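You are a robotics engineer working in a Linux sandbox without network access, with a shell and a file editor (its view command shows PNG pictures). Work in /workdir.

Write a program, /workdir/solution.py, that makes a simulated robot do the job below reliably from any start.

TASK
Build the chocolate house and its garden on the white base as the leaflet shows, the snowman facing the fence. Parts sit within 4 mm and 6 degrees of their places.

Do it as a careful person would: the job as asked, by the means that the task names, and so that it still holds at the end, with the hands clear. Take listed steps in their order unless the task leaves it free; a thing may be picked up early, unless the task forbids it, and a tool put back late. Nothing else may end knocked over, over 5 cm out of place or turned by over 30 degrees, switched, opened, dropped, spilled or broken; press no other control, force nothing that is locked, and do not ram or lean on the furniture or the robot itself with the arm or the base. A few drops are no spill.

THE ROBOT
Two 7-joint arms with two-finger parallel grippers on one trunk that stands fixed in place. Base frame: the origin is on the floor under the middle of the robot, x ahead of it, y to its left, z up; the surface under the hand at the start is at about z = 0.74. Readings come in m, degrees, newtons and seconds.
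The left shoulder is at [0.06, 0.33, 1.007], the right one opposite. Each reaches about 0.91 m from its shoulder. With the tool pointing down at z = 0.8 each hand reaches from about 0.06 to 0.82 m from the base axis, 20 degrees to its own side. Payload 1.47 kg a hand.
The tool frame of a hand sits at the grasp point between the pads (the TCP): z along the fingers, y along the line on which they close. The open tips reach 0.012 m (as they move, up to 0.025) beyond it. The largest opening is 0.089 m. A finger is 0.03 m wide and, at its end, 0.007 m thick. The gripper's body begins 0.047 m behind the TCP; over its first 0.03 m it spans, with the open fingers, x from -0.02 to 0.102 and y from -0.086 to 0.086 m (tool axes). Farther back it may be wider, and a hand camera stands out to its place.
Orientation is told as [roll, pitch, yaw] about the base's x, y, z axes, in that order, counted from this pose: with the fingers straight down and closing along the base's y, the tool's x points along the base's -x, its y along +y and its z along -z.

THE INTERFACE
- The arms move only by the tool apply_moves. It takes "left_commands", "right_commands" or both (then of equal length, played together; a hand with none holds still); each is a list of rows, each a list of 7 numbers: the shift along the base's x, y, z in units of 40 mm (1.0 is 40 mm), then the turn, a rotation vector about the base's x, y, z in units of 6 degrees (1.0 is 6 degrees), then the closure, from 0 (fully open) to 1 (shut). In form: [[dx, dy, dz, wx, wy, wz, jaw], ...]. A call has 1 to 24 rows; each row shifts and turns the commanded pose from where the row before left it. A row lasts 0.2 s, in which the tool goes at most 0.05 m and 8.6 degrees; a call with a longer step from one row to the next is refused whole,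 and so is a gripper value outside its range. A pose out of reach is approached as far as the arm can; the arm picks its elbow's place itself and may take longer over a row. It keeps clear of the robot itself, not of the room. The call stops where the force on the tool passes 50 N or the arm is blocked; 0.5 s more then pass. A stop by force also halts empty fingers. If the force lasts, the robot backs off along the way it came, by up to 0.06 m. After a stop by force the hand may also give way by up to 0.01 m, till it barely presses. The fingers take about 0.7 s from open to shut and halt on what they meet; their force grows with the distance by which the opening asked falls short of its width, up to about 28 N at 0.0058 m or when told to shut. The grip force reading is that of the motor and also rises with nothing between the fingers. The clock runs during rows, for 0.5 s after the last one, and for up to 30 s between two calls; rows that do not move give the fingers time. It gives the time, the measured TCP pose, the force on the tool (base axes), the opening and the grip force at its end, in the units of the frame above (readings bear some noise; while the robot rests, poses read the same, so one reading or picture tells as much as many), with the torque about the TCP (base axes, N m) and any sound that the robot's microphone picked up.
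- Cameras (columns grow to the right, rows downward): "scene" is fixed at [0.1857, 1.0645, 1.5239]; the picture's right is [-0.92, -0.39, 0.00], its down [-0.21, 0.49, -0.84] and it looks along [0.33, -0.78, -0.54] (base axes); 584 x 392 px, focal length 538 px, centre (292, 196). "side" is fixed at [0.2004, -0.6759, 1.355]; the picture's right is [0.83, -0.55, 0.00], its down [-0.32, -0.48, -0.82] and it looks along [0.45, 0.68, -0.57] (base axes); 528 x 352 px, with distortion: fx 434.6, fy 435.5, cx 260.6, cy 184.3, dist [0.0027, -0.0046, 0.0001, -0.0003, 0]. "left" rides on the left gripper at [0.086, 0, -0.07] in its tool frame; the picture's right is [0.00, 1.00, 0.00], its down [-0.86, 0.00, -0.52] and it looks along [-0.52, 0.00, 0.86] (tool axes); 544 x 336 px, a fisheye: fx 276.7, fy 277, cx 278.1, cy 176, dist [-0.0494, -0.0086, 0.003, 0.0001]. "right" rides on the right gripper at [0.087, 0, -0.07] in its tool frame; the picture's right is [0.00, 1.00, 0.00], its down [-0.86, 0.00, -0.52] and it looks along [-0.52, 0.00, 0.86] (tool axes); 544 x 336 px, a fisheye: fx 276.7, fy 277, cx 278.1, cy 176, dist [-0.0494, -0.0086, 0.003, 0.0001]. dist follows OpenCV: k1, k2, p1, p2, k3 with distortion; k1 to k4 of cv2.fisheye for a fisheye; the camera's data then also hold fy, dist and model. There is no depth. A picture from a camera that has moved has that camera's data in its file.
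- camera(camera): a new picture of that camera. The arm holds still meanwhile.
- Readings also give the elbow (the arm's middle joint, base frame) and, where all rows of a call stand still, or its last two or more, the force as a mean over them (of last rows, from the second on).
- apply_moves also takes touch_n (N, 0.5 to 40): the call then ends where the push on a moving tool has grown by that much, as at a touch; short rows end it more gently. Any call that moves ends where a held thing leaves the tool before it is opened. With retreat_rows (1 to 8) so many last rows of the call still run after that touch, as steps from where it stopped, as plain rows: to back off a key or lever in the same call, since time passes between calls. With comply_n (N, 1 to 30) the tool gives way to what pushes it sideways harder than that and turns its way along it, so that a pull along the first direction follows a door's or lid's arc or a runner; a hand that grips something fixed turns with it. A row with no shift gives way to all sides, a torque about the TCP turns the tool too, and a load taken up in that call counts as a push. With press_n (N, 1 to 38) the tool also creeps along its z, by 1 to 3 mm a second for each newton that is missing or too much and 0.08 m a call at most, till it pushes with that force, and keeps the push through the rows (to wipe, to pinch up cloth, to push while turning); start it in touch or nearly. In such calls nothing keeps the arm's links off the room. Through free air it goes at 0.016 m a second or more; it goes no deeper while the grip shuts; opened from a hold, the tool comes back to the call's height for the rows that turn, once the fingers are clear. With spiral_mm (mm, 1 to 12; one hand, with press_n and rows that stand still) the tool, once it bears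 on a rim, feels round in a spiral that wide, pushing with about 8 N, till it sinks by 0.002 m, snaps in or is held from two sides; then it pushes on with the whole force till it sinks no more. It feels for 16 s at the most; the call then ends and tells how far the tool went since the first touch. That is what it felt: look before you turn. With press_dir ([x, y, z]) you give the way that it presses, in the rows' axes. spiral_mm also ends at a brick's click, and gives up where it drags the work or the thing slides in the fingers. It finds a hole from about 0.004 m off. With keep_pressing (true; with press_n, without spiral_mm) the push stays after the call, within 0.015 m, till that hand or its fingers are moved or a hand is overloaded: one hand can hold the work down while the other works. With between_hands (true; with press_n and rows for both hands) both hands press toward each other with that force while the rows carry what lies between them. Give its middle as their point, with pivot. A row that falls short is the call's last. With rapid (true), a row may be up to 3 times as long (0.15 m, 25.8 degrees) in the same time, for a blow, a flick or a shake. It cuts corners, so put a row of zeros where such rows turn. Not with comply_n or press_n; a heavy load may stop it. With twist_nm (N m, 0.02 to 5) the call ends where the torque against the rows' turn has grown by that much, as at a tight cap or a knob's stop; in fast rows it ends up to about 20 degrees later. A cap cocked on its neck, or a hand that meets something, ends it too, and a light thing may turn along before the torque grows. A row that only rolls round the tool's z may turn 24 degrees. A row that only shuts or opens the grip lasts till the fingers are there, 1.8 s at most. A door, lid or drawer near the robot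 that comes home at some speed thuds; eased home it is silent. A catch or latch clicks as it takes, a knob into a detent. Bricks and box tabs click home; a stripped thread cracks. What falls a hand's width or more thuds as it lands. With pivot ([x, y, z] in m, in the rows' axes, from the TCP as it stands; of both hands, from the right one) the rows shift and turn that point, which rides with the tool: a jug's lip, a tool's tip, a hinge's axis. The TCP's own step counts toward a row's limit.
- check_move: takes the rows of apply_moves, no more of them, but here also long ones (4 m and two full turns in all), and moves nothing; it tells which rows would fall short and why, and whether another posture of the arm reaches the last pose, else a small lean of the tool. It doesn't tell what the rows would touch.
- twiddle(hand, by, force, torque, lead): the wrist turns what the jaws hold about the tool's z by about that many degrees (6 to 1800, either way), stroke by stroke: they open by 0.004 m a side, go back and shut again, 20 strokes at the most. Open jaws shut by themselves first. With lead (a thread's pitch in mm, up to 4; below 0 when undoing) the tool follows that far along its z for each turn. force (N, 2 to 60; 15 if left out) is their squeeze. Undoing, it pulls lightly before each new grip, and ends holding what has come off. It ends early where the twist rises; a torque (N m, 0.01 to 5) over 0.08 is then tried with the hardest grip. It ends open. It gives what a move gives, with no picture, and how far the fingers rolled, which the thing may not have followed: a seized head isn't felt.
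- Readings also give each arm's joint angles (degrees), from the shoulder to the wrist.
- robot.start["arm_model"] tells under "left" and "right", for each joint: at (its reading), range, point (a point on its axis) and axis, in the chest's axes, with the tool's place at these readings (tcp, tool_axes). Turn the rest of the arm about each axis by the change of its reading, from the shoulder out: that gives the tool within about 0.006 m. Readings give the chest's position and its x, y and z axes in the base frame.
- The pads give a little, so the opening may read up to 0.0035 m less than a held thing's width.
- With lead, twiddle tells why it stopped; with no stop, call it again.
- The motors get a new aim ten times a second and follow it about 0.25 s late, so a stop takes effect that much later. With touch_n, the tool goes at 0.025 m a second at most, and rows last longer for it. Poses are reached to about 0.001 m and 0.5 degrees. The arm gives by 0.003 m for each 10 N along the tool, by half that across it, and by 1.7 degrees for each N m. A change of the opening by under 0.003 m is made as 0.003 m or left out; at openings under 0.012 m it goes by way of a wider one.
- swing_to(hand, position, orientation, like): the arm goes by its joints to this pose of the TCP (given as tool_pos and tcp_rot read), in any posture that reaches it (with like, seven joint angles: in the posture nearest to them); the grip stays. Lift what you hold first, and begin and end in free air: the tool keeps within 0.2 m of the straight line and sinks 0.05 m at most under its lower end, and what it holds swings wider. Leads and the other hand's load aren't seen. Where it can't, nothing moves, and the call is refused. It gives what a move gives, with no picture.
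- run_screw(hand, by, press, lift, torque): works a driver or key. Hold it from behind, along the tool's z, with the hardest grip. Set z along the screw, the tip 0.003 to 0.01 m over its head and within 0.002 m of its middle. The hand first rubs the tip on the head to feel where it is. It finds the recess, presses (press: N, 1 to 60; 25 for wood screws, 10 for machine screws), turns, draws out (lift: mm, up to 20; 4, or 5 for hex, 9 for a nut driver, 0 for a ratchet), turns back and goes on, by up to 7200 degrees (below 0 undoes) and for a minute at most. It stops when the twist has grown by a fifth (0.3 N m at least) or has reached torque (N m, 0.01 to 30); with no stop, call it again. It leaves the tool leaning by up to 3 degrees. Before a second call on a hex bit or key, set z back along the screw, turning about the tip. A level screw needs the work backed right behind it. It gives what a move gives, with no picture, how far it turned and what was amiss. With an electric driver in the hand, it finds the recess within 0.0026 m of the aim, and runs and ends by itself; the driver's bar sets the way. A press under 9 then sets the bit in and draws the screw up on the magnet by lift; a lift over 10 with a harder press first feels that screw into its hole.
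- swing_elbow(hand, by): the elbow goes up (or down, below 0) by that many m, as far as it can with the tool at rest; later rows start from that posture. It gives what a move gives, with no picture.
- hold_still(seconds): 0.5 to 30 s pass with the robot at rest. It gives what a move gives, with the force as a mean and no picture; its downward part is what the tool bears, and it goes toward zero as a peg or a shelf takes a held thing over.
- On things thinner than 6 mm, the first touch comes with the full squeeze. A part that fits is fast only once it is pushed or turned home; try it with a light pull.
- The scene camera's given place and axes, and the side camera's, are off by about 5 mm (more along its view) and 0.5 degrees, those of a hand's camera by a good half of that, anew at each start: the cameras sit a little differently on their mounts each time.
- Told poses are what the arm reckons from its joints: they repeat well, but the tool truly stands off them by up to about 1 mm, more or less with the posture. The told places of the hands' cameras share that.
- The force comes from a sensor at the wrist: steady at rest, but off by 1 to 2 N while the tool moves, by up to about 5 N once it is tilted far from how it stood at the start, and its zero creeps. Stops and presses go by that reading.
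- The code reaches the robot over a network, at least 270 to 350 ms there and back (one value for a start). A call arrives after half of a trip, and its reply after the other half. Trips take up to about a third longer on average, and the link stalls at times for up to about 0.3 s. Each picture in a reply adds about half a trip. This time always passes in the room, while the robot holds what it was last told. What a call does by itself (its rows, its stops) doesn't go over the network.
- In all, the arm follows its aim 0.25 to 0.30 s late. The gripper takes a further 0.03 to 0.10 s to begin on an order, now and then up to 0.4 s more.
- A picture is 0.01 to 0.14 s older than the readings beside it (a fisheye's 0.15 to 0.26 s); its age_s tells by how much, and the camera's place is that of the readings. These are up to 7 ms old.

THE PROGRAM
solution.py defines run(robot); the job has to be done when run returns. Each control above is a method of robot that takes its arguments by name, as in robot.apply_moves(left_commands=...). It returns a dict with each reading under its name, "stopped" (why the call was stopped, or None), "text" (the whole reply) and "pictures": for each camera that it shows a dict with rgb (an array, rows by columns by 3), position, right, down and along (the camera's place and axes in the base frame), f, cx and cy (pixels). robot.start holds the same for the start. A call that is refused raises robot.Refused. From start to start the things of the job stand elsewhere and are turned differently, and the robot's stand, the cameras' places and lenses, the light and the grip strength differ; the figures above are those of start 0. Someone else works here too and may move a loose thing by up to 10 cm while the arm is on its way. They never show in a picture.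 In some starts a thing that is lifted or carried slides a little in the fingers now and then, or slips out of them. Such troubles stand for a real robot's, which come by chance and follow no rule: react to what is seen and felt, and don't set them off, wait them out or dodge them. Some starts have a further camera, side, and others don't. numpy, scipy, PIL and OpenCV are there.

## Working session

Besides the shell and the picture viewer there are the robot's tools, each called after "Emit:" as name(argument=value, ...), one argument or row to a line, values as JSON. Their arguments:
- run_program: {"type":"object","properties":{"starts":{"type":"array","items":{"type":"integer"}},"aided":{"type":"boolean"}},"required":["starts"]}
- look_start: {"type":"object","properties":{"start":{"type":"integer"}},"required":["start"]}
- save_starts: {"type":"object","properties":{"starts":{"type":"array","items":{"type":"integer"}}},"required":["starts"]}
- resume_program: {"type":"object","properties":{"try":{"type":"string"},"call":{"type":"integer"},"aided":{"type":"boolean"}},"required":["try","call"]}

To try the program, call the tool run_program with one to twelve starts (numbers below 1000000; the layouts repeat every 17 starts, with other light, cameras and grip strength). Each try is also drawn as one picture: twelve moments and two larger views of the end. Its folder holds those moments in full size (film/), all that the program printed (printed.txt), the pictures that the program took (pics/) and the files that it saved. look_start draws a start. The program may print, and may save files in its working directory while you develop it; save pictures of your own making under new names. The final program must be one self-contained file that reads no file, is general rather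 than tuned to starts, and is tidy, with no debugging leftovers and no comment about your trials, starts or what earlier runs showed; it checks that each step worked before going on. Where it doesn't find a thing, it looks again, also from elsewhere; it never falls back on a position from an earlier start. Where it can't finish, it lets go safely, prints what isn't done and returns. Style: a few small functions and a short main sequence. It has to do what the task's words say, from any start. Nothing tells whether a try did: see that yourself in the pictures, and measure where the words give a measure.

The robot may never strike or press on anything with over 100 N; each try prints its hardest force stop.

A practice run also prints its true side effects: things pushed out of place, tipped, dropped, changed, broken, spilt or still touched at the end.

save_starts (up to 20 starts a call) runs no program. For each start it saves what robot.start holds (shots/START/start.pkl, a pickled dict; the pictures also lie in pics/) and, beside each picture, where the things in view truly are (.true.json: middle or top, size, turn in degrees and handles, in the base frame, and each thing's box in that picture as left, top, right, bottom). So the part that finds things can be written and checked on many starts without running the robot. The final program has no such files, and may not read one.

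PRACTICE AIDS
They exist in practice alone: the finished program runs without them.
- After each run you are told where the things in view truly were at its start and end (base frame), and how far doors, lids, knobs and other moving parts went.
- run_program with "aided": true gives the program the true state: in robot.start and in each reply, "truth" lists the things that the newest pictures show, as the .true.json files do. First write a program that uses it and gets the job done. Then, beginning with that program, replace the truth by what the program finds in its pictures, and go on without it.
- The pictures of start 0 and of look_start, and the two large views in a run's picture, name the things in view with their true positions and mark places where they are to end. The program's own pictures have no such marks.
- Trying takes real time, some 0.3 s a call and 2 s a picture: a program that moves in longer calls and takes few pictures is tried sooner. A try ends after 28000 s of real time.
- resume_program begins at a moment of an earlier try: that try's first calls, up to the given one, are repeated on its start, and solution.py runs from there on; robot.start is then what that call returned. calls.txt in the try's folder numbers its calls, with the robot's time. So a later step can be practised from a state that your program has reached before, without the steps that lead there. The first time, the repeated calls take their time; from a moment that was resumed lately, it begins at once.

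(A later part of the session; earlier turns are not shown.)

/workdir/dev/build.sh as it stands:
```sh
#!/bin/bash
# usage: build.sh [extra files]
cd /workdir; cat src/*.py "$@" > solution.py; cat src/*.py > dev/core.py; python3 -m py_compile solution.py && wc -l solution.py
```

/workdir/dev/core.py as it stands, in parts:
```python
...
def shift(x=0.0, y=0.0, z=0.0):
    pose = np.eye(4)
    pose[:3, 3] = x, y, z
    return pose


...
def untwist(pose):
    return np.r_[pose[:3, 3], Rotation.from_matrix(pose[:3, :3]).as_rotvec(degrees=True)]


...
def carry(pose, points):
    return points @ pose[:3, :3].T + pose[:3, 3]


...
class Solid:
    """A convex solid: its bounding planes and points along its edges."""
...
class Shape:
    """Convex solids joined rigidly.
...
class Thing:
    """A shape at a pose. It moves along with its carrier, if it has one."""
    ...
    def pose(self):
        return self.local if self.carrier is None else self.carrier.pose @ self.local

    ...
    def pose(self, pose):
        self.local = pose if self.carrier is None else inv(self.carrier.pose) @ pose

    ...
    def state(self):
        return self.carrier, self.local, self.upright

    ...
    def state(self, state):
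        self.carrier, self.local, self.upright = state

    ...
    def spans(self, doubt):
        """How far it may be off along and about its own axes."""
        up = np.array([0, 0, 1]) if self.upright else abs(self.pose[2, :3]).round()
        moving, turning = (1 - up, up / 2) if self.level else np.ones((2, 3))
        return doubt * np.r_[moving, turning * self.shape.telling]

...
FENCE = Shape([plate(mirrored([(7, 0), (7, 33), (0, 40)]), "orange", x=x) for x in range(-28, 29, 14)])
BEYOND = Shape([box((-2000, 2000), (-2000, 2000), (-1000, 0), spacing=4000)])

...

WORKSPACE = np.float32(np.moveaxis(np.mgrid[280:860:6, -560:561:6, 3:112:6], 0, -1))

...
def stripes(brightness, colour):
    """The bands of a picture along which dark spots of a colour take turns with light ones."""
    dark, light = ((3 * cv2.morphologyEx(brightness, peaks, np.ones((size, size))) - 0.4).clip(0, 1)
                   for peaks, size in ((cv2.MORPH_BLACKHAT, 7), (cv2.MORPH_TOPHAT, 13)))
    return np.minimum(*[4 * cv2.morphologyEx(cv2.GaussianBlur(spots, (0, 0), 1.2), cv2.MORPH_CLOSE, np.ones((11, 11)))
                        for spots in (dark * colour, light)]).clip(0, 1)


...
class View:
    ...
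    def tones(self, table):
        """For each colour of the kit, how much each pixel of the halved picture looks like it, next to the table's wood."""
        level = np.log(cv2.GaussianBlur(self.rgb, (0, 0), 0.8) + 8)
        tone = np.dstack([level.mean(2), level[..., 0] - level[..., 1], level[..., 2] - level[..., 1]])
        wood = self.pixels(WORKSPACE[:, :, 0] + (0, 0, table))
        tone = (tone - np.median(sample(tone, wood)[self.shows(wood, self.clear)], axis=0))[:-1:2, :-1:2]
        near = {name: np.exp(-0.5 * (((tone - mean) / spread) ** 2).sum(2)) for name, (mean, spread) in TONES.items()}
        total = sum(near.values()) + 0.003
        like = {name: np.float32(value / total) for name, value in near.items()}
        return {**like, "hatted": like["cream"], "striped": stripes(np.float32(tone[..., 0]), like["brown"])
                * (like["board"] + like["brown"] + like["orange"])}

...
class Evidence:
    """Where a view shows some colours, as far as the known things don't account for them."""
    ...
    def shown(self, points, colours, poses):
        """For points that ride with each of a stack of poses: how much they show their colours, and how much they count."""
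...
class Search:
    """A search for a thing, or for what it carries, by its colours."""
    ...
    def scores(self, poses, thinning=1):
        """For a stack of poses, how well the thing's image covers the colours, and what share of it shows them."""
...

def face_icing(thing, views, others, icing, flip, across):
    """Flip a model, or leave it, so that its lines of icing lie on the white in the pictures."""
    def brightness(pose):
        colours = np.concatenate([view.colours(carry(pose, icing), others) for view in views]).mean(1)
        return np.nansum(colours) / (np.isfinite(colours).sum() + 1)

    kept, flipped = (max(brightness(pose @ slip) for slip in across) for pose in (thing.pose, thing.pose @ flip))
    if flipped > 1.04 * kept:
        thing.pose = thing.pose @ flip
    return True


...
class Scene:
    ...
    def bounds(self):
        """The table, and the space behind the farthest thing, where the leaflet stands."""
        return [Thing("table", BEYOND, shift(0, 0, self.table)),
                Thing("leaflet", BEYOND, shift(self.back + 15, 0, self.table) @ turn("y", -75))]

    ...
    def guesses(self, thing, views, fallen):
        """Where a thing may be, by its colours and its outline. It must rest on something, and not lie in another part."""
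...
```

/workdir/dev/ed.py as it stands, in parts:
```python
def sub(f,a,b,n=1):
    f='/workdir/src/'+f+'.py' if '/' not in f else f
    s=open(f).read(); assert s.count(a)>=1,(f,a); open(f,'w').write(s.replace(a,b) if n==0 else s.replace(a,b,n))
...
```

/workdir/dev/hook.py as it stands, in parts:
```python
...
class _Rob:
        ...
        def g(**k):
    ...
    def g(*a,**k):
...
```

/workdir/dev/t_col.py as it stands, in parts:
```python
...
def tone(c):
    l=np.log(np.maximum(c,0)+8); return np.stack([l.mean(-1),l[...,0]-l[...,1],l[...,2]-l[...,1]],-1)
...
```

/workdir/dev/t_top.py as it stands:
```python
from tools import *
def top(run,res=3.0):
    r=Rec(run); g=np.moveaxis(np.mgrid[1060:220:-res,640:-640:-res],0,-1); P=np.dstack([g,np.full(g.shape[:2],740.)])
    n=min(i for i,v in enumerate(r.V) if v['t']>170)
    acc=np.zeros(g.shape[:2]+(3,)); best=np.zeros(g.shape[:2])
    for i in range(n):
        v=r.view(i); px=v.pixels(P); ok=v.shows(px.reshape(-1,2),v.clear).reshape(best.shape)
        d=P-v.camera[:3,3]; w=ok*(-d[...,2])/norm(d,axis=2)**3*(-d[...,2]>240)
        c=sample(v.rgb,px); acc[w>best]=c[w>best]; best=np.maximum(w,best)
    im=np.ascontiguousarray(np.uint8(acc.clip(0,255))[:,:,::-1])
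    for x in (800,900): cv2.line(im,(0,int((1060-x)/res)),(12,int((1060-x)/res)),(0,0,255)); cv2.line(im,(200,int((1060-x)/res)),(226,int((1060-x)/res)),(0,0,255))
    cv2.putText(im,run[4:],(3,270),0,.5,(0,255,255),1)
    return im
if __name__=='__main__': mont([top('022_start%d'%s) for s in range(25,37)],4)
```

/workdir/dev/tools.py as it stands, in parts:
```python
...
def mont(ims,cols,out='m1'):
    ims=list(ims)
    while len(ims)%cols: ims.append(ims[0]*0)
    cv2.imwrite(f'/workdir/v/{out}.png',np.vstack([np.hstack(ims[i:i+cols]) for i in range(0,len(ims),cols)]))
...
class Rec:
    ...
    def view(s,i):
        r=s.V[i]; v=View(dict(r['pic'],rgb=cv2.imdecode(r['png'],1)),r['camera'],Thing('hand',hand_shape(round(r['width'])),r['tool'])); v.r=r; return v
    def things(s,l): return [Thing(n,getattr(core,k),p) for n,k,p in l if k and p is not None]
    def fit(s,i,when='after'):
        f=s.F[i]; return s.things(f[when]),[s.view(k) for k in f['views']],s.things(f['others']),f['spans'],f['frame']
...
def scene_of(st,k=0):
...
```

View /workdir/v/m1.png

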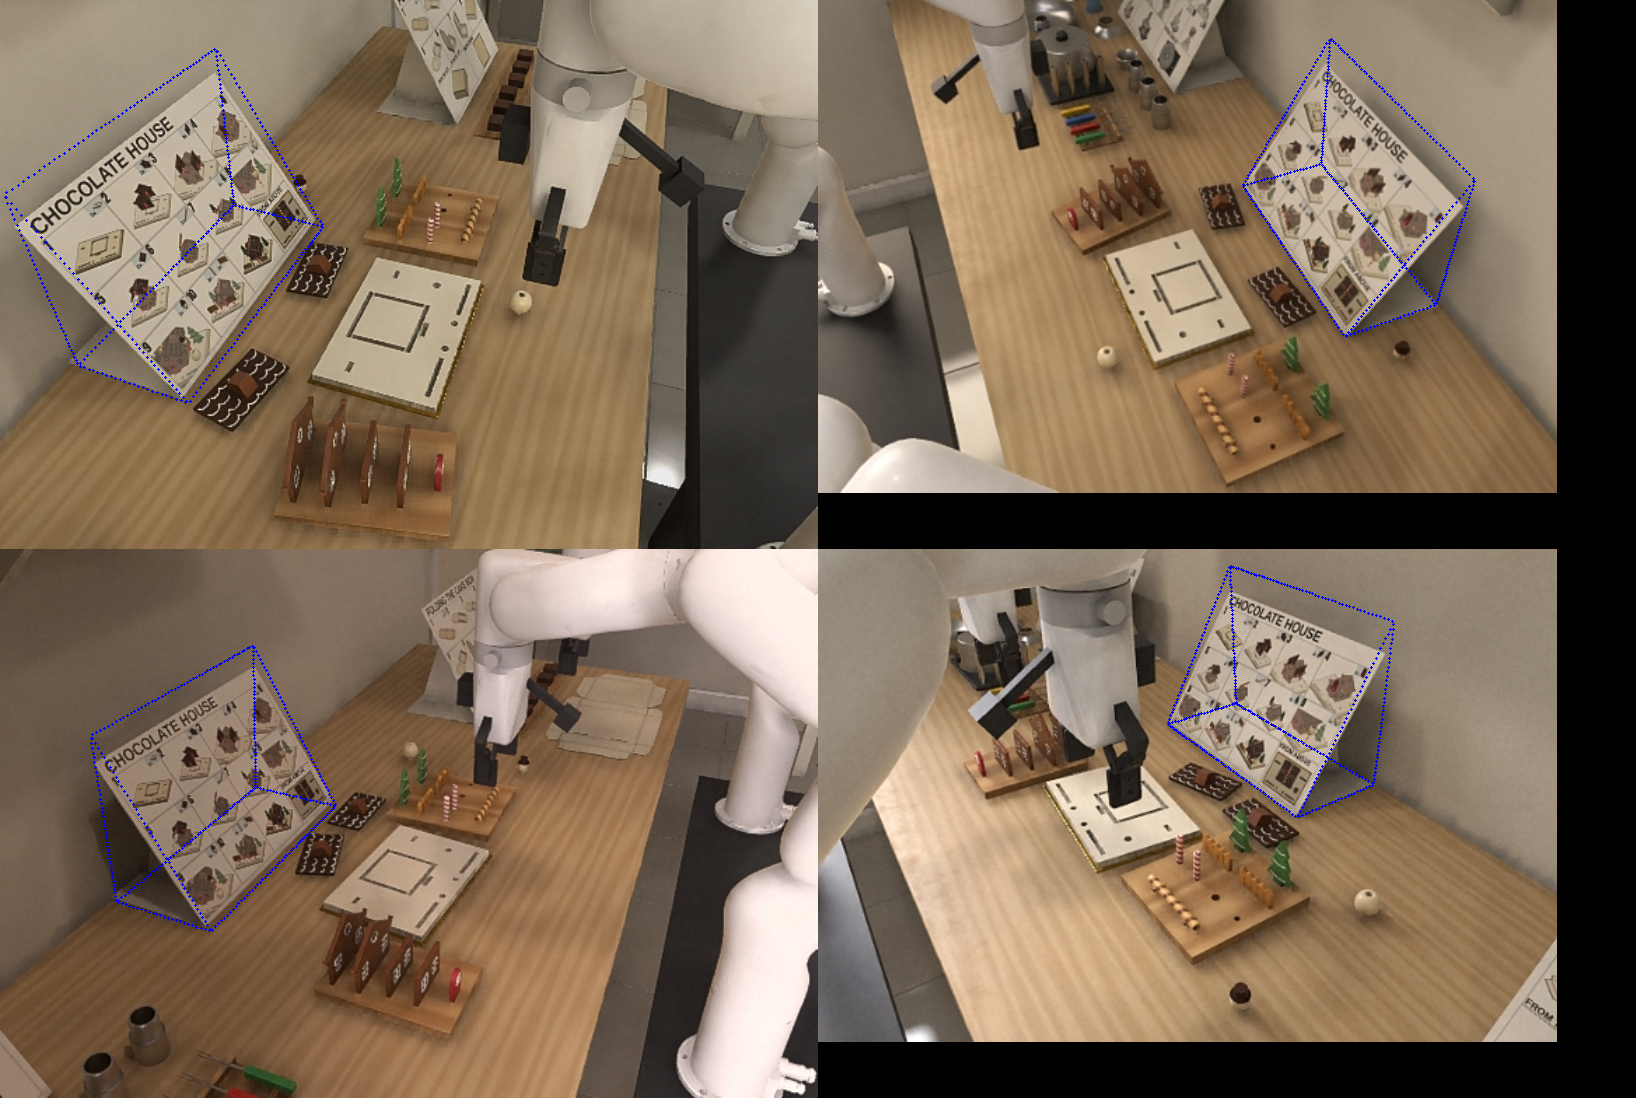

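```bash
cd /workdir; cat dev/ed.py; cat > dev/e1.py <<'E'
from ed import *
sub('b_kit','BEYOND = Shape(','''TENT = Shape([Solid([(x, y, z) for x, z in ((0, 0), (158, 276), (190, 0)) for y in (-210, 210)], "white", 8)])
BEYOND = Shape(''')
sub('c_vision','280:860:6','280:940:6')
E
dev/py dev/e1.py; dev/build.sh; cat > dev/t_l3.py <<'E'
from tools import *
for run in sys.argv[1:]:
    R=Rec(run); F=[f for f in R.F if 'find' in f]; t0=time.time()
    f=[f for f in F if f['find']==1][0]
    sc=scene_of(f['state']); sc.things=sc.things[:1]; vs=[R.view(i) for i in f['views']]
    th=Thing('leaflet',TENT,shift(0,0,sc.table)); sc.things.append(th)
    G=sorted(sc.guesses(th,vs,False),key=lambda g:-g.merit)
    print(run,'%.0fs'%(time.time()-t0),' | '.join('m%.1f s%.2f p%.2f %s'%(g.merit,g.share,g.purity,untwist(g.state[1])[[0,1,5]].round()) for g in G[:3]),flush=True)
E
(dev/py dev/t_l3.py 019_start{17..24} > /tmp/a & dev/py dev/t_l3.py 022_start{25..33} > /tmp/b; wait); cat /tmp/a /tmp/b
```

```text
def sub(f,a,b,n=1):
    f='/workdir/src/'+f+'.py' if '/' not in f else f
    s=open(f).read(); assert s.count(a)>=1,(f,a); open(f,'w').write(s.replace(a,b) if n==0 else s.replace(a,b,n))
def between(f,a,b,new):
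    f='/workdir/src/'+f+'.py' if '/' not in f else f
    s=open(f).read(); i=s.index(a); j=s.index(b,i) if b else len(s); open(f,'w').write(s[:i]+new+s[j:])
1755 solution.py
019_start17 9s m0.3 s0.79 p0.52 [838. 133.  -0.] | m0.1 s0.64 p0.44 [846. 275.  -1.] | m0.0 s0.44 p0.48 [870. 205. -23.]
019_start18 8s m0.4 s0.86 p0.57 [779. 144.   1.] | m0.1 s0.55 p0.53 [780. 109.   1.] | m0.1 s0.55 p0.53 [780. 109.   1.]
019_start19 10s m0.2 s0.55 p0.55 [786.  99.   1.] | m0.2 s0.64 p0.51 [787. 206.   1.] | m0.1 s0.60 p0.57 [789. 105.   2.]
019_start20 8s m0.2 s0.67 p0.58 [832. 101.  -1.] | m0.2 s0.67 p0.58 [832. 101.  -1.] | m0.1 s0.51 p0.53 [837. 236.  -2.]
019_start21 8s m0.1 s0.46 p0.49 [858.  -6.   8.] | m0.0 s0.44 p0.45 [844. 107.  -7.] | m0.0 s0.37 p0.45 [827. 103.   2.]
019_start22 8s m0.1 s0.53 p0.51 [ 813. -736.  180.] | m0.0 s0.39 p0.48 [ 875. -127.   30.] | m0.0 s0.20 p0.44 [ 840. -644. -126.]
019_start23 8s m0.1 s0.52 p0.53 [804.  -1.   4.] | m0.0 s0.34 p0.44 [791. 125. -22.]
019_start24 8s m0.1 s0.56 p0.53 [782. 217.   1.] | m0.0 s0.29 p0.55 [781. 208.  -8.]
022_start25 9s m0.4 s0.86 p0.54 [783.  58.   0.] | m0.0 s0.53 p0.51 [795.  48.   5.]
022_start26 8s m0.2 s0.74 p0.54 [789.  23.   1.] | m0.1 s0.40 p0.56 [811.  26.   8.] | m0.1 s0.42 p0.50 [784. 163.   2.]
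022_start27 9s m0.2 s0.61 p0.59 [780. 129.  -2.] | m0.2 s0.61 p0.59 [780. 129.  -2.] | m0.1 s0.36 p0.50 [776.  75.  -3.]
022_start28 8s m0.1 s0.57 p0.43 [847.  20.   4.] | m0.1 s0.60 p0.41 [836.  58.   0.]
022_start29 8s m0.3 s0.89 p0.53 [780.   4.   0.]
022_start30 8s m0.0 s0.54 p0.41 [845. 233.  -2.]
022_start31 8s m0.1 s0.60 p0.46 [847.  71.   4.] | m0.0 s0.56 p0.46 [847.  70.   4.] | m0.0 s0.34 p0.44 [868. 155. -18.]
022_start32 8s m0.3 s0.79 p0.56 [780. 122.  -2.] | m0.1 s0.48 p0.51 [782. 177.  -2.]
022_start33 6s m0.6 s0.86 p0.63 [784.  60.  -1.] | m0.3 s0.70 p0.60 [785.  53.  -1.] | m0.1 s0.53 p0.57 [786. 115.  -1.]
```

```bash
cd /workdir; cat > dev/t_l3.py <<'E'
from tools import *
TR={17:(838,133),18:(779,144),19:(786,99),20:(832,101)}
def strip(h): return Shape([Solid([(x, y, z) for x, z in ((0, 0), (h*158/276, h), (h*158/276, 0)) for y in (-210, 210)], "white", 8)])
for run in sys.argv[1:]:
    R=Rec(run); F=[f for f in R.F if 'find' in f]; t0=time.time()
    f=[f for f in F if f['find']==1][0]
    sc=scene_of(f['state']); sc.things=sc.things[:1]; vs=[R.view(i) for i in f['views']]
    out=[]
    for shape in (TENT,strip(100),strip(40)):
        th=Thing('leaflet',shape,shift(0,0,sc.table)); t0=time.time()
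        S=Search(th,[th],vs,sc.things+sc.bounds()[:1],sc.table)
        poses=np.array([shift(x,y,sc.table) for x in range(650,941,10) for y in range(-300,301,15)])
        s=S.scores(poses)[0]; th=Thing('leaflet',TENT,poses[s.argmax()]); p=th.pose[:2,3].copy()
        sh=fit(th,vs,sc.things,th.spans(20)*(1,1,1,1,1,.3))
        out.append('%s m%.2f s%.2f %s %.0fs'%(p,s.max(),sh,untwist(th.pose)[[0,1,5]].round(),time.time()-t0))
    print(run,' | '.join(out),flush=True)
E
(dev/py dev/t_l3.py 019_start{17..24} > /tmp/a & dev/py dev/t_l3.py 022_start{25..33} > /tmp/b; wait); cat /tmp/a /tmp/b
```

```text
019_start17 [830. 135.] m0.48 s0.58 [837. 135.  -0.] 4s | [900. 210.] m0.28 s0.38 [890. 211.  -3.] 4s | [830. 135.] m0.31 s0.58 [837. 135.  -0.] 4s
019_start18 [770. 150.] m0.61 s0.80 [780. 155.   1.] 4s | [840. 210.] m0.41 s0.35 [819. 191.  -0.] 4s | [780. 150.] m0.41 s0.80 [780. 155.   1.] 5s
019_start19 [770. 105.] m0.86 s0.44 [782. 110.   2.] 4s | [830. 165.] m0.34 s0.31 [833. 152.   3.] 5s | [780. 135.] m0.87 s0.48 [780. 108.   2.] 5s
019_start20 [830. 180.] m0.44 s0.57 [834. 177.  -1.] 5s | [890. 135.] m0.32 s0.33 [871. 145.  -2.] 5s | [830.  90.] m0.43 s0.75 [832. 100.  -1.] 5s
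019_start21 [830.  75.] m0.45 s0.45 [827.  96.   2.] 5s | [910.  60.] m0.23 s0.41 [918.  51.   4.] 5s | [830.  30.] m0.42 s0.46 [835.   3.  -0.] 5s
019_start22 [780.  15.] m0.23 s0.55 [781.  40.  -0.] 5s | [ 940. -210.] m0.17 s0.35 [ 925. -198.    3.] 5s | [870.  45.] m-0.02 s0.45 [892.  28.   0.] 5s
019_start23 [780.   0.] m0.60 s0.72 [785.  -3.   0.] 5s | [870.   0.] m0.26 s0.42 [892.   2.  -1.] 5s | [780.   0.] m0.56 s0.72 [785.  -3.   0.] 4s
019_start24 [780. 120.] m0.59 s0.61 [784. 119.   1.] 5s | [780. 120.] m0.44 s0.61 [784. 119.   1.] 5s | [780. 120.] m0.65 s0.61 [784. 119.   1.] 5s
022_start25 [770.  60.] m0.67 s0.53 [780.  61.   0.] 4s | [830. 105.] m0.27 s0.44 [831. 111.  -3.] 4s | [780.  60.] m0.49 s0.53 [780.  61.   0.] 4s
022_start26 [780.  30.] m0.54 s0.62 [787.  24.   2.] 4s | [790.  90.] m0.34 s0.44 [786.  87.   2.] 5s | [780.  30.] m0.43 s0.62 [787.  24.   2.] 4s
022_start27 [770. 120.] m0.65 s0.52 [780. 136.  -2.] 4s | [840. 180.] m0.35 s0.36 [817. 158.  -1.] 5s | [780. 135.] m0.56 s0.52 [780. 136.  -2.] 5s
022_start28 [830.  90.] m0.42 s0.43 [831. 112.   1.] 6s | [940. 120.] m0.11 s0.42 [952.  99.  -0.] 5s | [830.  75.] m0.12 s0.41 [832.  83.   0.] 4s
022_start29 [770.  15.] m0.54 s0.67 [779.   5.   0.] 6s | [930.  30.] m0.24 s0.37 [920.  52.  -1.] 5s | [780. -15.] m0.45 s0.72 [778.  11.   0.] 5s
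022_start30 [840. 180.] m0.37 s0.38 [844. 174.  -2.] 6s | [940. 195.] m0.18 s0.37 [938. 197.  -1.] 5s | [840.  75.] m-0.00 s0.48 [841. 101.  -2.] 5s
022_start31 [830.  75.] m0.41 s0.63 [836.  72.  -1.] 5s | [930.  90.] m0.14 s0.33 [928.  73.  -2.] 4s | [830.  75.] m0.23 s0.63 [836.  72.  -1.] 5s
022_start32 [780. 195.] m0.51 s0.51 [782. 217.  -2.] 5s | [830. 165.] m0.30 s0.38 [820. 151.   0.] 5s | [780. 135.] m0.36 s0.60 [779. 111.  -2.] 3s
022_start33 [780.  60.] m0.68 s0.64 [784.  55.  -1.] 3s | [790. 120.] m0.52 s0.49 [785. 134.  -1.] 3s | [780.  60.] m0.90 s0.64 [784.  55.  -1.] 3s
```

```bash
cd /workdir; cat > dev/e1.py <<'E'
from ed import *
sub('b_kit','for y in (-210, 210)], "white", 8)','for y in (-210, 210)], "printed", 8)')
sub('c_vision','''        return {**like, "hatted": like["cream"], "striped": stripes(np.float32(tone[..., 0]), like["brown"])
                * (like["board"] + like["brown"] + like["orange"])}''','''        striped = stripes(np.float32(tone[..., 0]), like["brown"]) * (like["board"] + like["brown"] + like["orange"])
        return {**like, "hatted": like["cream"], "striped": striped, "printed": 1 - like["wood"] - like["board"]}''')
E
dev/py dev/e1.py; dev/build.sh; cat > dev/t_l3.py <<'E'
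from tools import *
def strip(h): return Shape([Solid([(x, y, z) for x, z in ((0, 0), (h*158/276, h), (h*158/276, 0)) for y in (-210, 210)], "printed", 8)])
for run in sys.argv[1:]:
    R=Rec(run); F=[f for f in R.F if 'find' in f]; t0=time.time()
    f=[f for f in F if f['find']==1][0]
    sc=scene_of(f['state']); sc.things=sc.things[:1]; vs=[R.view(i) for i in f['views']]
    out=[]
    for shape in (TENT,strip(60)):
        th=Thing('leaflet',shape,shift(0,0,sc.table)); t0=time.time()
        S=Search(th,[th],vs,sc.things+sc.bounds()[:1],sc.table)
        poses=np.array([shift(x,y,sc.table) for x in range(650,941,10) for y in range(-300,301,15)])
        s=S.scores(poses)[0]; th=Thing('leaflet',TENT,poses[s.argmax()]); p=th.pose[:2,3].copy()
        sh=fit(th,vs,sc.things,th.spans(20)*(1,1,1,1,1,.3))
        out.append('%s m%.2f s%.2f %s %.0fs'%(p,s.max(),sh,untwist(th.pose)[[0,1,5]].round(),time.time()-t0))
    G=sorted(sc.guesses(th,vs,False),key=lambda g:-g.merit)
    print(run,' | '.join(out),'||',' | '.join('m%.1f s%.2f p%.2f %s'%(g.merit,g.share,g.purity,untwist(g.state[1])[[0,1,5]].round()) for g in G[:1]),flush=True)
E
(dev/py dev/t_l3.py 019_start{17..24} > /tmp/a & dev/py dev/t_l3.py 022_start{25..33} > /tmp/b; wait); cat /tmp/a /tmp/b
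```

```text
1755 solution.pyTraceback (most recent call last):
  File "/workdir/dev/t_l3.py", line 15, in <module>
    G=sorted(sc.guesses(th,vs,False),key=lambda g:-g.merit)
  File "/workdir/dev/core.py", line 1251, in guesses
    search = Search(thing, load, views, known, self.table)
  File "/workdir/dev/core.py", line 572, in __init__
    self.evidence = [Evidence(view, self.colours, known, table) for view in views]
                     ~~~~~~~~^^^^^^^^^^^^^^^^^^^^^^^^^^^^^^^^^^
  File "/workdir/dev/core.py", line 551, in __init__
    self.maps, angles = np.concatenate(maps, axis=1), np.linspace(0.01, 1.2, 50)
                        ~~~~~~~~~~~~~~^^^^^^^^^^^^^^
ValueError: need at least one array to concatenate
Traceback (most recent call last):
  File "/workdir/dev/t_l3.py", line 15, in <module>
    G=sorted(sc.guesses(th,vs,False),key=lambda g:-g.merit)
  File "/workdir/dev/core.py", line 1251, in guesses
    search = Search(thing, load, views, known, self.table)
  File "/workdir/dev/core.py", line 572, in __init__
    self.evidence = [Evidence(view, self.colours, known, table) for view in views]
                     ~~~~~~~~^^^^^^^^^^^^^^^^^^^^^^^^^^^^^^^^^^
  File "/workdir/dev/core.py", line 551, in __init__
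    self.maps, angles = np.concatenate(maps, axis=1), np.linspace(0.01, 1.2, 50)
                        ~~~~~~~~~~~~~~^^^^^^^^^^^^^^
ValueError: need at least one array to concatenate
```

```bash
cd /workdir; sed -i 's/^    G=sorted(sc.guesses/    sc.things.append(th); G=sorted(sc.guesses/' dev/t_l3.py
(dev/py dev/t_l3.py 019_start{17..24} > /tmp/a & dev/py dev/t_l3.py 022_start{25..33} > /tmp/b; wait); cat /tmp/a /tmp/b
```

```text
019_start17 [730.  90.] m2.05 s0.32 [733. 110.   3.] 6s | [830. 135.] m1.62 s0.58 [837. 135.  -0.] 6s || m0.9 s0.78 p0.92 [838. 134.  -0.]
019_start18 [760. 150.] m1.52 s0.80 [780. 155.   1.] 6s | [780. 135.] m1.48 s0.74 [779. 147.   1.] 6s || m1.1 s0.89 p0.94 [779. 155.   1.]
019_start19 [690. 150.] m2.53 s0.28 [687. 168.   1.] 5s | [780.  90.] m1.67 s0.47 [780. 107.   2.] 6s || m0.6 s0.61 p0.93 [789. 105.   2.]
019_start20 [700. 180.] m1.43 s0.42 [715. 195.  -2.] 5s | [830.  90.] m1.21 s0.75 [832. 100.  -1.] 6s || m0.5 s0.67 p0.92 [832. 101.  -1.]
019_start21 [730.  75.] m1.99 s0.42 [732.  91.   3.] 6s | [830.   0.] m1.75 s0.53 [831.  -6.   2.] 5s || m0.6 s0.67 p0.92 [834. -11.   1.]
019_start22 [770.  45.] m1.50 s0.64 [781.  46.  -0.] 6s | [780.  30.] m1.29 s0.65 [781.  46.  -0.] 6s || m0.6 s0.36 p0.79 [255. 208. -86.]
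019_start23 [690.  45.] m2.50 s0.33 [693.  54.   3.] 5s | [780.   0.] m1.92 s0.72 [785.  -3.   0.] 6s || m1.0 s0.78 p0.93 [786.  11.   0.]
019_start24 [680. 150.] m1.46 s0.36 [681. 164.   1.] 6s | [780. 120.] m1.22 s0.61 [784. 119.   1.] 7s || m0.5 s0.70 p0.93 [784. 117.   1.]
022_start25 [680. 120.] m2.62 s0.37 [688. 141.   0.] 6s | [780.  60.] m1.92 s0.53 [780.  61.   0.] 6s || m1.2 s0.87 p0.93 [783.  58.   0.]
022_start26 [770.  30.] m1.52 s0.63 [788.  23.   2.] 6s | [780.  30.] m1.54 s0.62 [787.  24.   2.] 6s || m0.7 s0.74 p0.93 [789.  23.   1.]
022_start27 [760. 120.] m1.60 s0.53 [780. 136.  -2.] 6s | [780. 135.] m1.46 s0.52 [780. 136.  -2.] 6s || m0.8 s0.41 p0.78 [322. -53. 115.]
022_start28 [740.  60.] m3.04 s0.41 [739.  74.   1.] 6s | [650. 105.] m3.19 s0.31 [666. 126.  -2.] 6s || m0.7 s0.35 p0.78 [704. 108. -68.]
022_start29 [760.   0.] m1.72 s0.66 [780.   7.   0.] 5s | [770.  15.] m1.56 s0.67 [779.   5.   0.] 6s || m1.1 s0.87 p0.93 [780.  18.   0.]
022_start30 [740. 135.] m2.49 s0.34 [734. 151.   3.] 6s | [840. 105.] m1.67 s0.54 [836.  98.  -1.] 5s || m0.8 s0.65 p0.92 [836.  97.  -1.]
022_start31 [710.  75.] m2.19 s0.37 [733.  74.   0.] 6s | [830.  75.] m1.74 s0.63 [836.  72.  -1.] 6s || m0.5 s0.30 p0.74 [661. 182. -57.]
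022_start32 [760. 105.] m1.48 s0.57 [779. 114.  -2.] 5s | [780. 105.] m1.32 s0.56 [779. 114.  -2.] 5s || m1.0 s0.91 p0.92 [780. 122.  -2.]
022_start33 [770.  60.] m1.65 s0.64 [784.  55.  -1.] 3s | [780.  60.] m1.69 s0.64 [784.  55.  -1.] 3s || m1.0 s0.41 p0.74 [310. 142. -86.]
```

```bash
cd /workdir; cat > dev/t_l4.py <<'E'
from tools import *
ims=[]
for run in sys.argv[1:]:
    R=Rec(run); F=[f for f in R.F if 'find' in f]; t0=time.time()
    f=[f for f in F if f['find']==1][0]
    sc=scene_of(f['state']); sc.things=sc.things[:1]; vs=[R.view(i) for i in f['views']]
    cells=WORKSPACE[:,:,0]+np.float32((0,0,sc.table-2))
    hit,w=np.moveaxis([Evidence(v,['printed'],sc.things+sc.bounds()[:1],sc.table).shown(cells.reshape(-1,3),0,np.eye(4)[None])[:,0] for v in vs],1,0)
    wood=((w-hit)/(w+.01)).max(0).reshape(cells.shape[:2]); seen=(w>0).any(0).reshape(wood.shape)
    im=np.dstack([wood,wood,np.where(seen,wood,.5)])[::-1,::-1]
    ims.append(cv2.resize(np.uint8(im.clip(0,1)*255),None,fx=1.7,fy=1.7))
mont(ims,5)
E
dev/py dev/t_l4.py 019_start{17..24} 022_start{25..36}
```

```text
(no output)
```

View /workdir/v/m1.png

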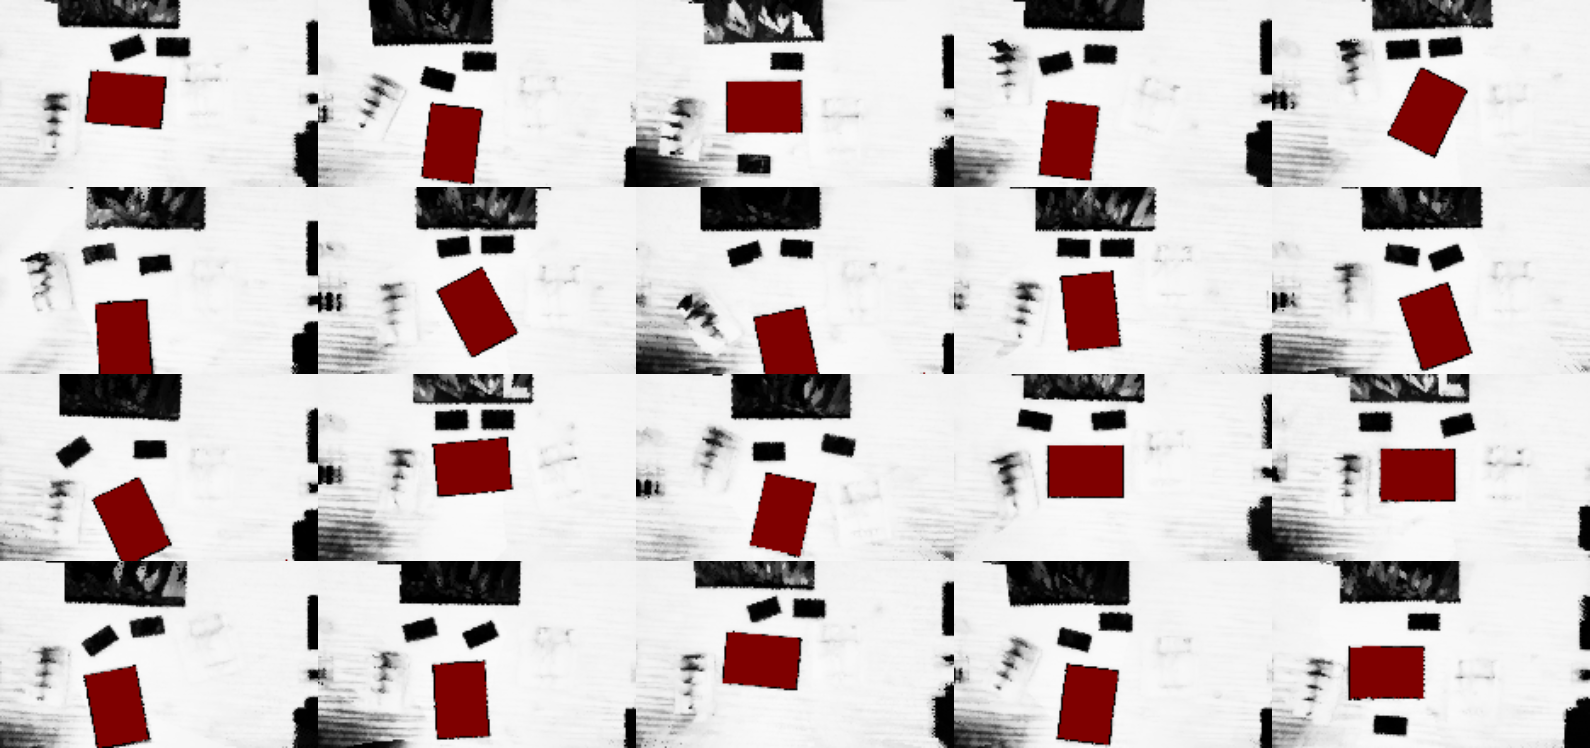

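```bash
cd /workdir; cat > dev/e1.py <<'E'
from ed import *
sub('c_vision','''def face_icing(''','''def find_leaflet(views, known, table):
    """The leaflet faces the robot, and covers an oblong in which no picture shows the table's wood."""
    cells = WORKSPACE[:, :, 0] + np.float32((0, 0, table))
    hit, weight = np.moveaxis([Evidence(view, ["printed"], known, table).shown(cells.reshape(-1, 3), 0, np.eye(4)[None])
                               for view in views], 1, 0).reshape(2, len(views), *cells.shape[:2])
    covered = np.float32(((hit + 0.01) / (weight + 0.01)).min(0) * weight.any(0))
    kernel = np.outer(np.r_[[-2] * 4, [1] * 16], np.ones(70))
    match = cv2.filter2D(covered, -1, kernel, anchor=(35, 4), borderType=cv2.BORDER_REPLICATE)
    leaflet = Thing("leaflet", TENT, shift(*cells.reshape(-1, 3)[match.argmax()] - 3))
    fit(leaflet, views, known, (8, 4, 0, 0, 0, 3))
    return leaflet


def face_icing(''')
E
dev/py dev/e1.py; dev/build.sh; cat > dev/t_l3.py <<'E'
from tools import *
from t_top import top
ims=[]
for run in sys.argv[2:]:
    R=Rec(run); F=[f for f in R.F if 'find' in f]; t0=time.time()
    f=[f for f in F if f['find']==1][0]
    sc=scene_of(f['state']); sc.things=sc.things[:1]; vs=[R.view(i) for i in f['views']]
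    P=[]; f0=core.fit
    def ff(t,*a): P.append(t.pose.copy()); s=f0(t,*a); P.append(s); return s
    core.fit=ff; th=find_leaflet(vs,sc.things+sc.bounds()[:1],sc.table); core.fit=f0
    print(run,P[0][:2,3],'%.2f'%P[1],untwist(th.pose)[[0,1,5]].round(1),'%.1fs'%(time.time()-t0),flush=True)
    im=top(run,3.0)[:130,30:330].copy()
    for T,c in ((P[0],(0,0,255)),(th.pose,(255,0,0))):
        q=carry(T,np.array([(100,210,0),(0,210,0),(0,-210,0),(100,-210,0)])); cv2.polylines(im,[np.int32(np.c_[(640-q[:,1])/3-30,(1060-q[:,0])/3].round())],False,c)
    ims.append(im)
mont(ims,5,sys.argv[1])
E
(dev/py dev/t_l3.py m1 019_start{17..24} 022_start{35,36} > /tmp/a & dev/py dev/t_l3.py m2 022_start{25..34} > /tmp/b; wait); cat /tmp/a /tmp/b; python3 -c "
import cv2,numpy as np
cv2.imwrite('/workdir/v/m1.png',np.vstack([cv2.imread('/workdir/v/m%d.png'%i) for i in (1,2)]))"
```

```text
1768 solution.py
019_start17 [835. 139.] 0.64 [831.3 139.9  -0.1] 5.4s
019_start18 [775. 151.] 0.88 [773.7 151.    1. ] 3.6s
019_start19 [781. 109.] 0.59 [776.2 110.4   0.2] 3.8s
019_start20 [829.  97.] 0.65 [825.6  95.4   0.2] 3.4s
019_start21 [829.  -5.] 0.77 [825.7  -7.4   1.3] 4.5s
019_start22 [781.  43.] 0.75 [771.2  46.4  -0.4] 3.6s
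019_start23 [787.   1.] 0.71 [780.1   0.5   0.4] 3.1s
019_start24 [781. 121.] 0.80 [777.6 116.5   0.9] 3.6s
022_start35 [781. 151.] 0.66 [778.  149.8   1.4] 4.0s
022_start36 [787. 109.] 0.64 [779.3 102.8   1. ] 2.7s
022_start25 [781.  61.] 0.61 [775.2  59.3  -0.3] 4.5s
022_start26 [787.  31.] 0.79 [780.9  28.6   1.4] 3.5s
022_start27 [775. 133.] 0.59 [777.4 136.8  -2.9] 3.2s
022_start28 [829.  13.] 0.62 [825.7   9.4   0.4] 3.5s
022_start29 [775.  13.] 0.65 [771.4  12.5  -0.3] 3.6s
022_start30 [841. 103.] 0.61 [837.8 102.3  -2.7] 2.7s
022_start31 [835.  73.] 0.59 [828.8  74.4  -0.8] 4.1s
022_start32 [775. 121.] 0.72 [775.5 122.7  -3.2] 3.2s
022_start33 [781.  55.] 0.72 [780.5  59.3  -1.9] 3.5s
022_start34 [835. 139.] 0.69 [828.8 136.5   0. ] 2.5s
```

View /workdir/v/m1.png

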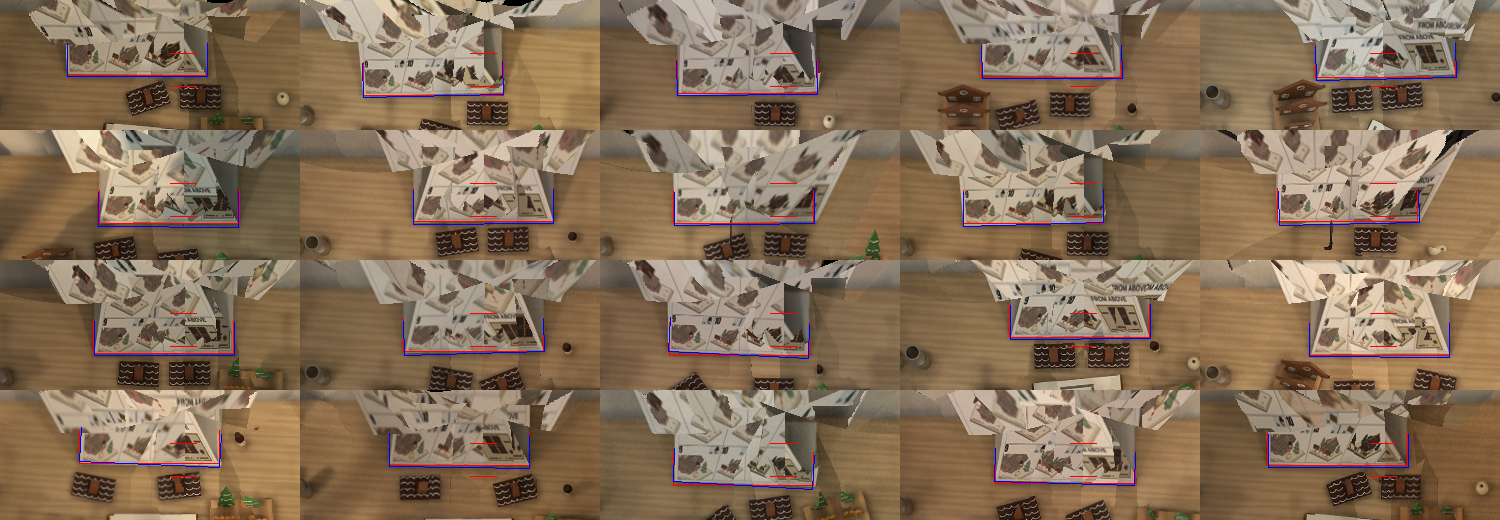

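```bash
cd /workdir; grep -n "head" runs/022_start30/log.txt | cut -c1-150 | awk 'NR<=60' | grep -v "share 0.[0-3]" | head -40; cat runs/022_start30/printed.txt | cut -c1-900
```

```text
60:157 find snowman's head views [2, 3, 4, 5, 6, 7, 8, 9, 10, 11, 12, 13, 14, 15, 16, 17, 18, 19]
61:157    fit#49 snowman's head 1 v [18, 16, 17] share 0.42 [ 2.82 -1.83  0.    0.    0.    0.  ]
73:381    fit#60 snowman's head 1 v [53, 51, 52] share 0.46 [-0.16 -2.28  0.    0.    0.    0.  ]
74:381    fit#61 snowman's head 1 v [53, 51, 52] share 0.46 [-0.16 -2.86  0.    0.    0.    0.  ]
76:421    fit#63 snowman's head 1 v [61, 59, 60] share 0.41 [-0.38  1.6   0.    0.    0.   -0.  ]
77:464    fit#64 snowman's head 1 v [69, 67, 68] share 0.48 [ 0.63 -2.01  0.    0.    0.   -0.  ]
78:464    fit#65 snowman's head 1 v [69, 67, 68] share 0.49 [ 0.5  -2.12  0.    0.    0.    0.  ]
79:464 found snowman's head [ 591.98 -524.4   739.62    0.      0.     83.97] upright 33.8s truth None
516:1270 BUILD snowman's head after call 585
517:1270 plan snowman's head right cost 0.01 hold 60 final  0.2s
518:1285    fit#321 snowman's head 1 v [165] share 0.63 [1.56 1.92 0.   0.   0.   0.  ]
519:1285    fit#322 snowman's head 1 v [165] share 0.64 [ 0.02  0.02 -0.06  0.    0.    0.  ]
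521:1285 plan snowman's head right cost 0.01 hold 60 final  0.2s
522:1296    fit#323 snowman's head 1 v [166] share 0.45 [-0.14 -2.92  0.    0.    0.   -0.  ]
523:1296    fit#324 snowman's head 1 v [166] share 0.46 [-0.07 -0.24  0.04  0.    0.   -0.  ]
525:1296 plan snowman's head right cost 0.01 hold 60 final  0.2s
526:1307    fit#325 snowman's head 1 v [167] share 0.62 [-5.9  -5.82  0.    0.    0.    0.  ]
527:1307    fit#326 snowman's head 1 v [167] share 0.61 [-0.01 -0.   -0.01  0.    0.    0.  ]
529:1307 plan snowman's head right cost 0.10 hold 70 final  0.2s
530:1319    fit#327 snowman's head 1 v [168] share 0.46 [-3.35 -0.59  0.    0.    0.    0.  ]
531:1319    fit#328 snowman's head 1 v [168] share 0.44 [ 0.05  0.02  0.07  0.    0.   -0.  ]
533:1319 plan snowman's head right cost 0.01 hold 60 final  0.2s
534:1331    fit#329 snowman's head 1 v [169] share 0.46 [-3.6  -2.39  0.    0.    0.    0.  ]
535:1331    fit#330 snowman's head 1 v [169] share 0.42 [ 0.02 -0.03 -0.06  0.    0.   -0.  ]
536:1331 TROUBLE in approach the snowman's head is not where it was
538:1358 find snowman's head views [170, 171, 172]
552:1358    fit#345 snowman's head 1 v [171, 170, 172] share 0.45 [-1.03 -0.89 -2.16  1.32  1.17  0.01]
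553:1358    fit#346 snowman's head 1 v [171, 170, 172] share 0.42 [ 1.68 -0.96 -5.32 -3.82  6.09 -0.02]
554:1358    fit#347 snowman's head 1 v [171, 170, 172] share 0.42 [-0.16 -0.08  0.   -0.32  0.33 -0.  ]
555:1358    fit#348 snowman's head 1 v [172, 170, 171] share 0.40 [ 4.77 -2.43  2.8   6.07  6.33  0.05]
559:1395    fit#352 snowman's head 1 v [175, 173, 174] share 0.42 [2.32 1.11 0.   0.   0.   0.  ]
560:1395    fit#353 snowman's head 1 v [175, 173, 174] share 0.44 [-0.15  0.29  0.    0.    0.    0.  ]
561:1395    fit#354 snowman's head 1 v [175, 173, 174] share 0.42 [2.32 1.11 0.   0.   0.   0.  ]
Stopped: out of time.
Not in place: snowman's head, candy stick, candy stick, fence, fence
o ableL1 ableL1 wallL4 wallL3 doorL1 roofR1 roofL1 aferL1 *treeR1 treeL1 treeR1 bodyL1 <1330 approach: snowman's head lost> o <1707 approach: snowman's head lost> o <2041 approach: snowman's head lost> o <2454 approach: snowman's head lost> o <2855 build: of time>
calls 1192 pics 404 sim 2875 real 4302 cpu 520
```

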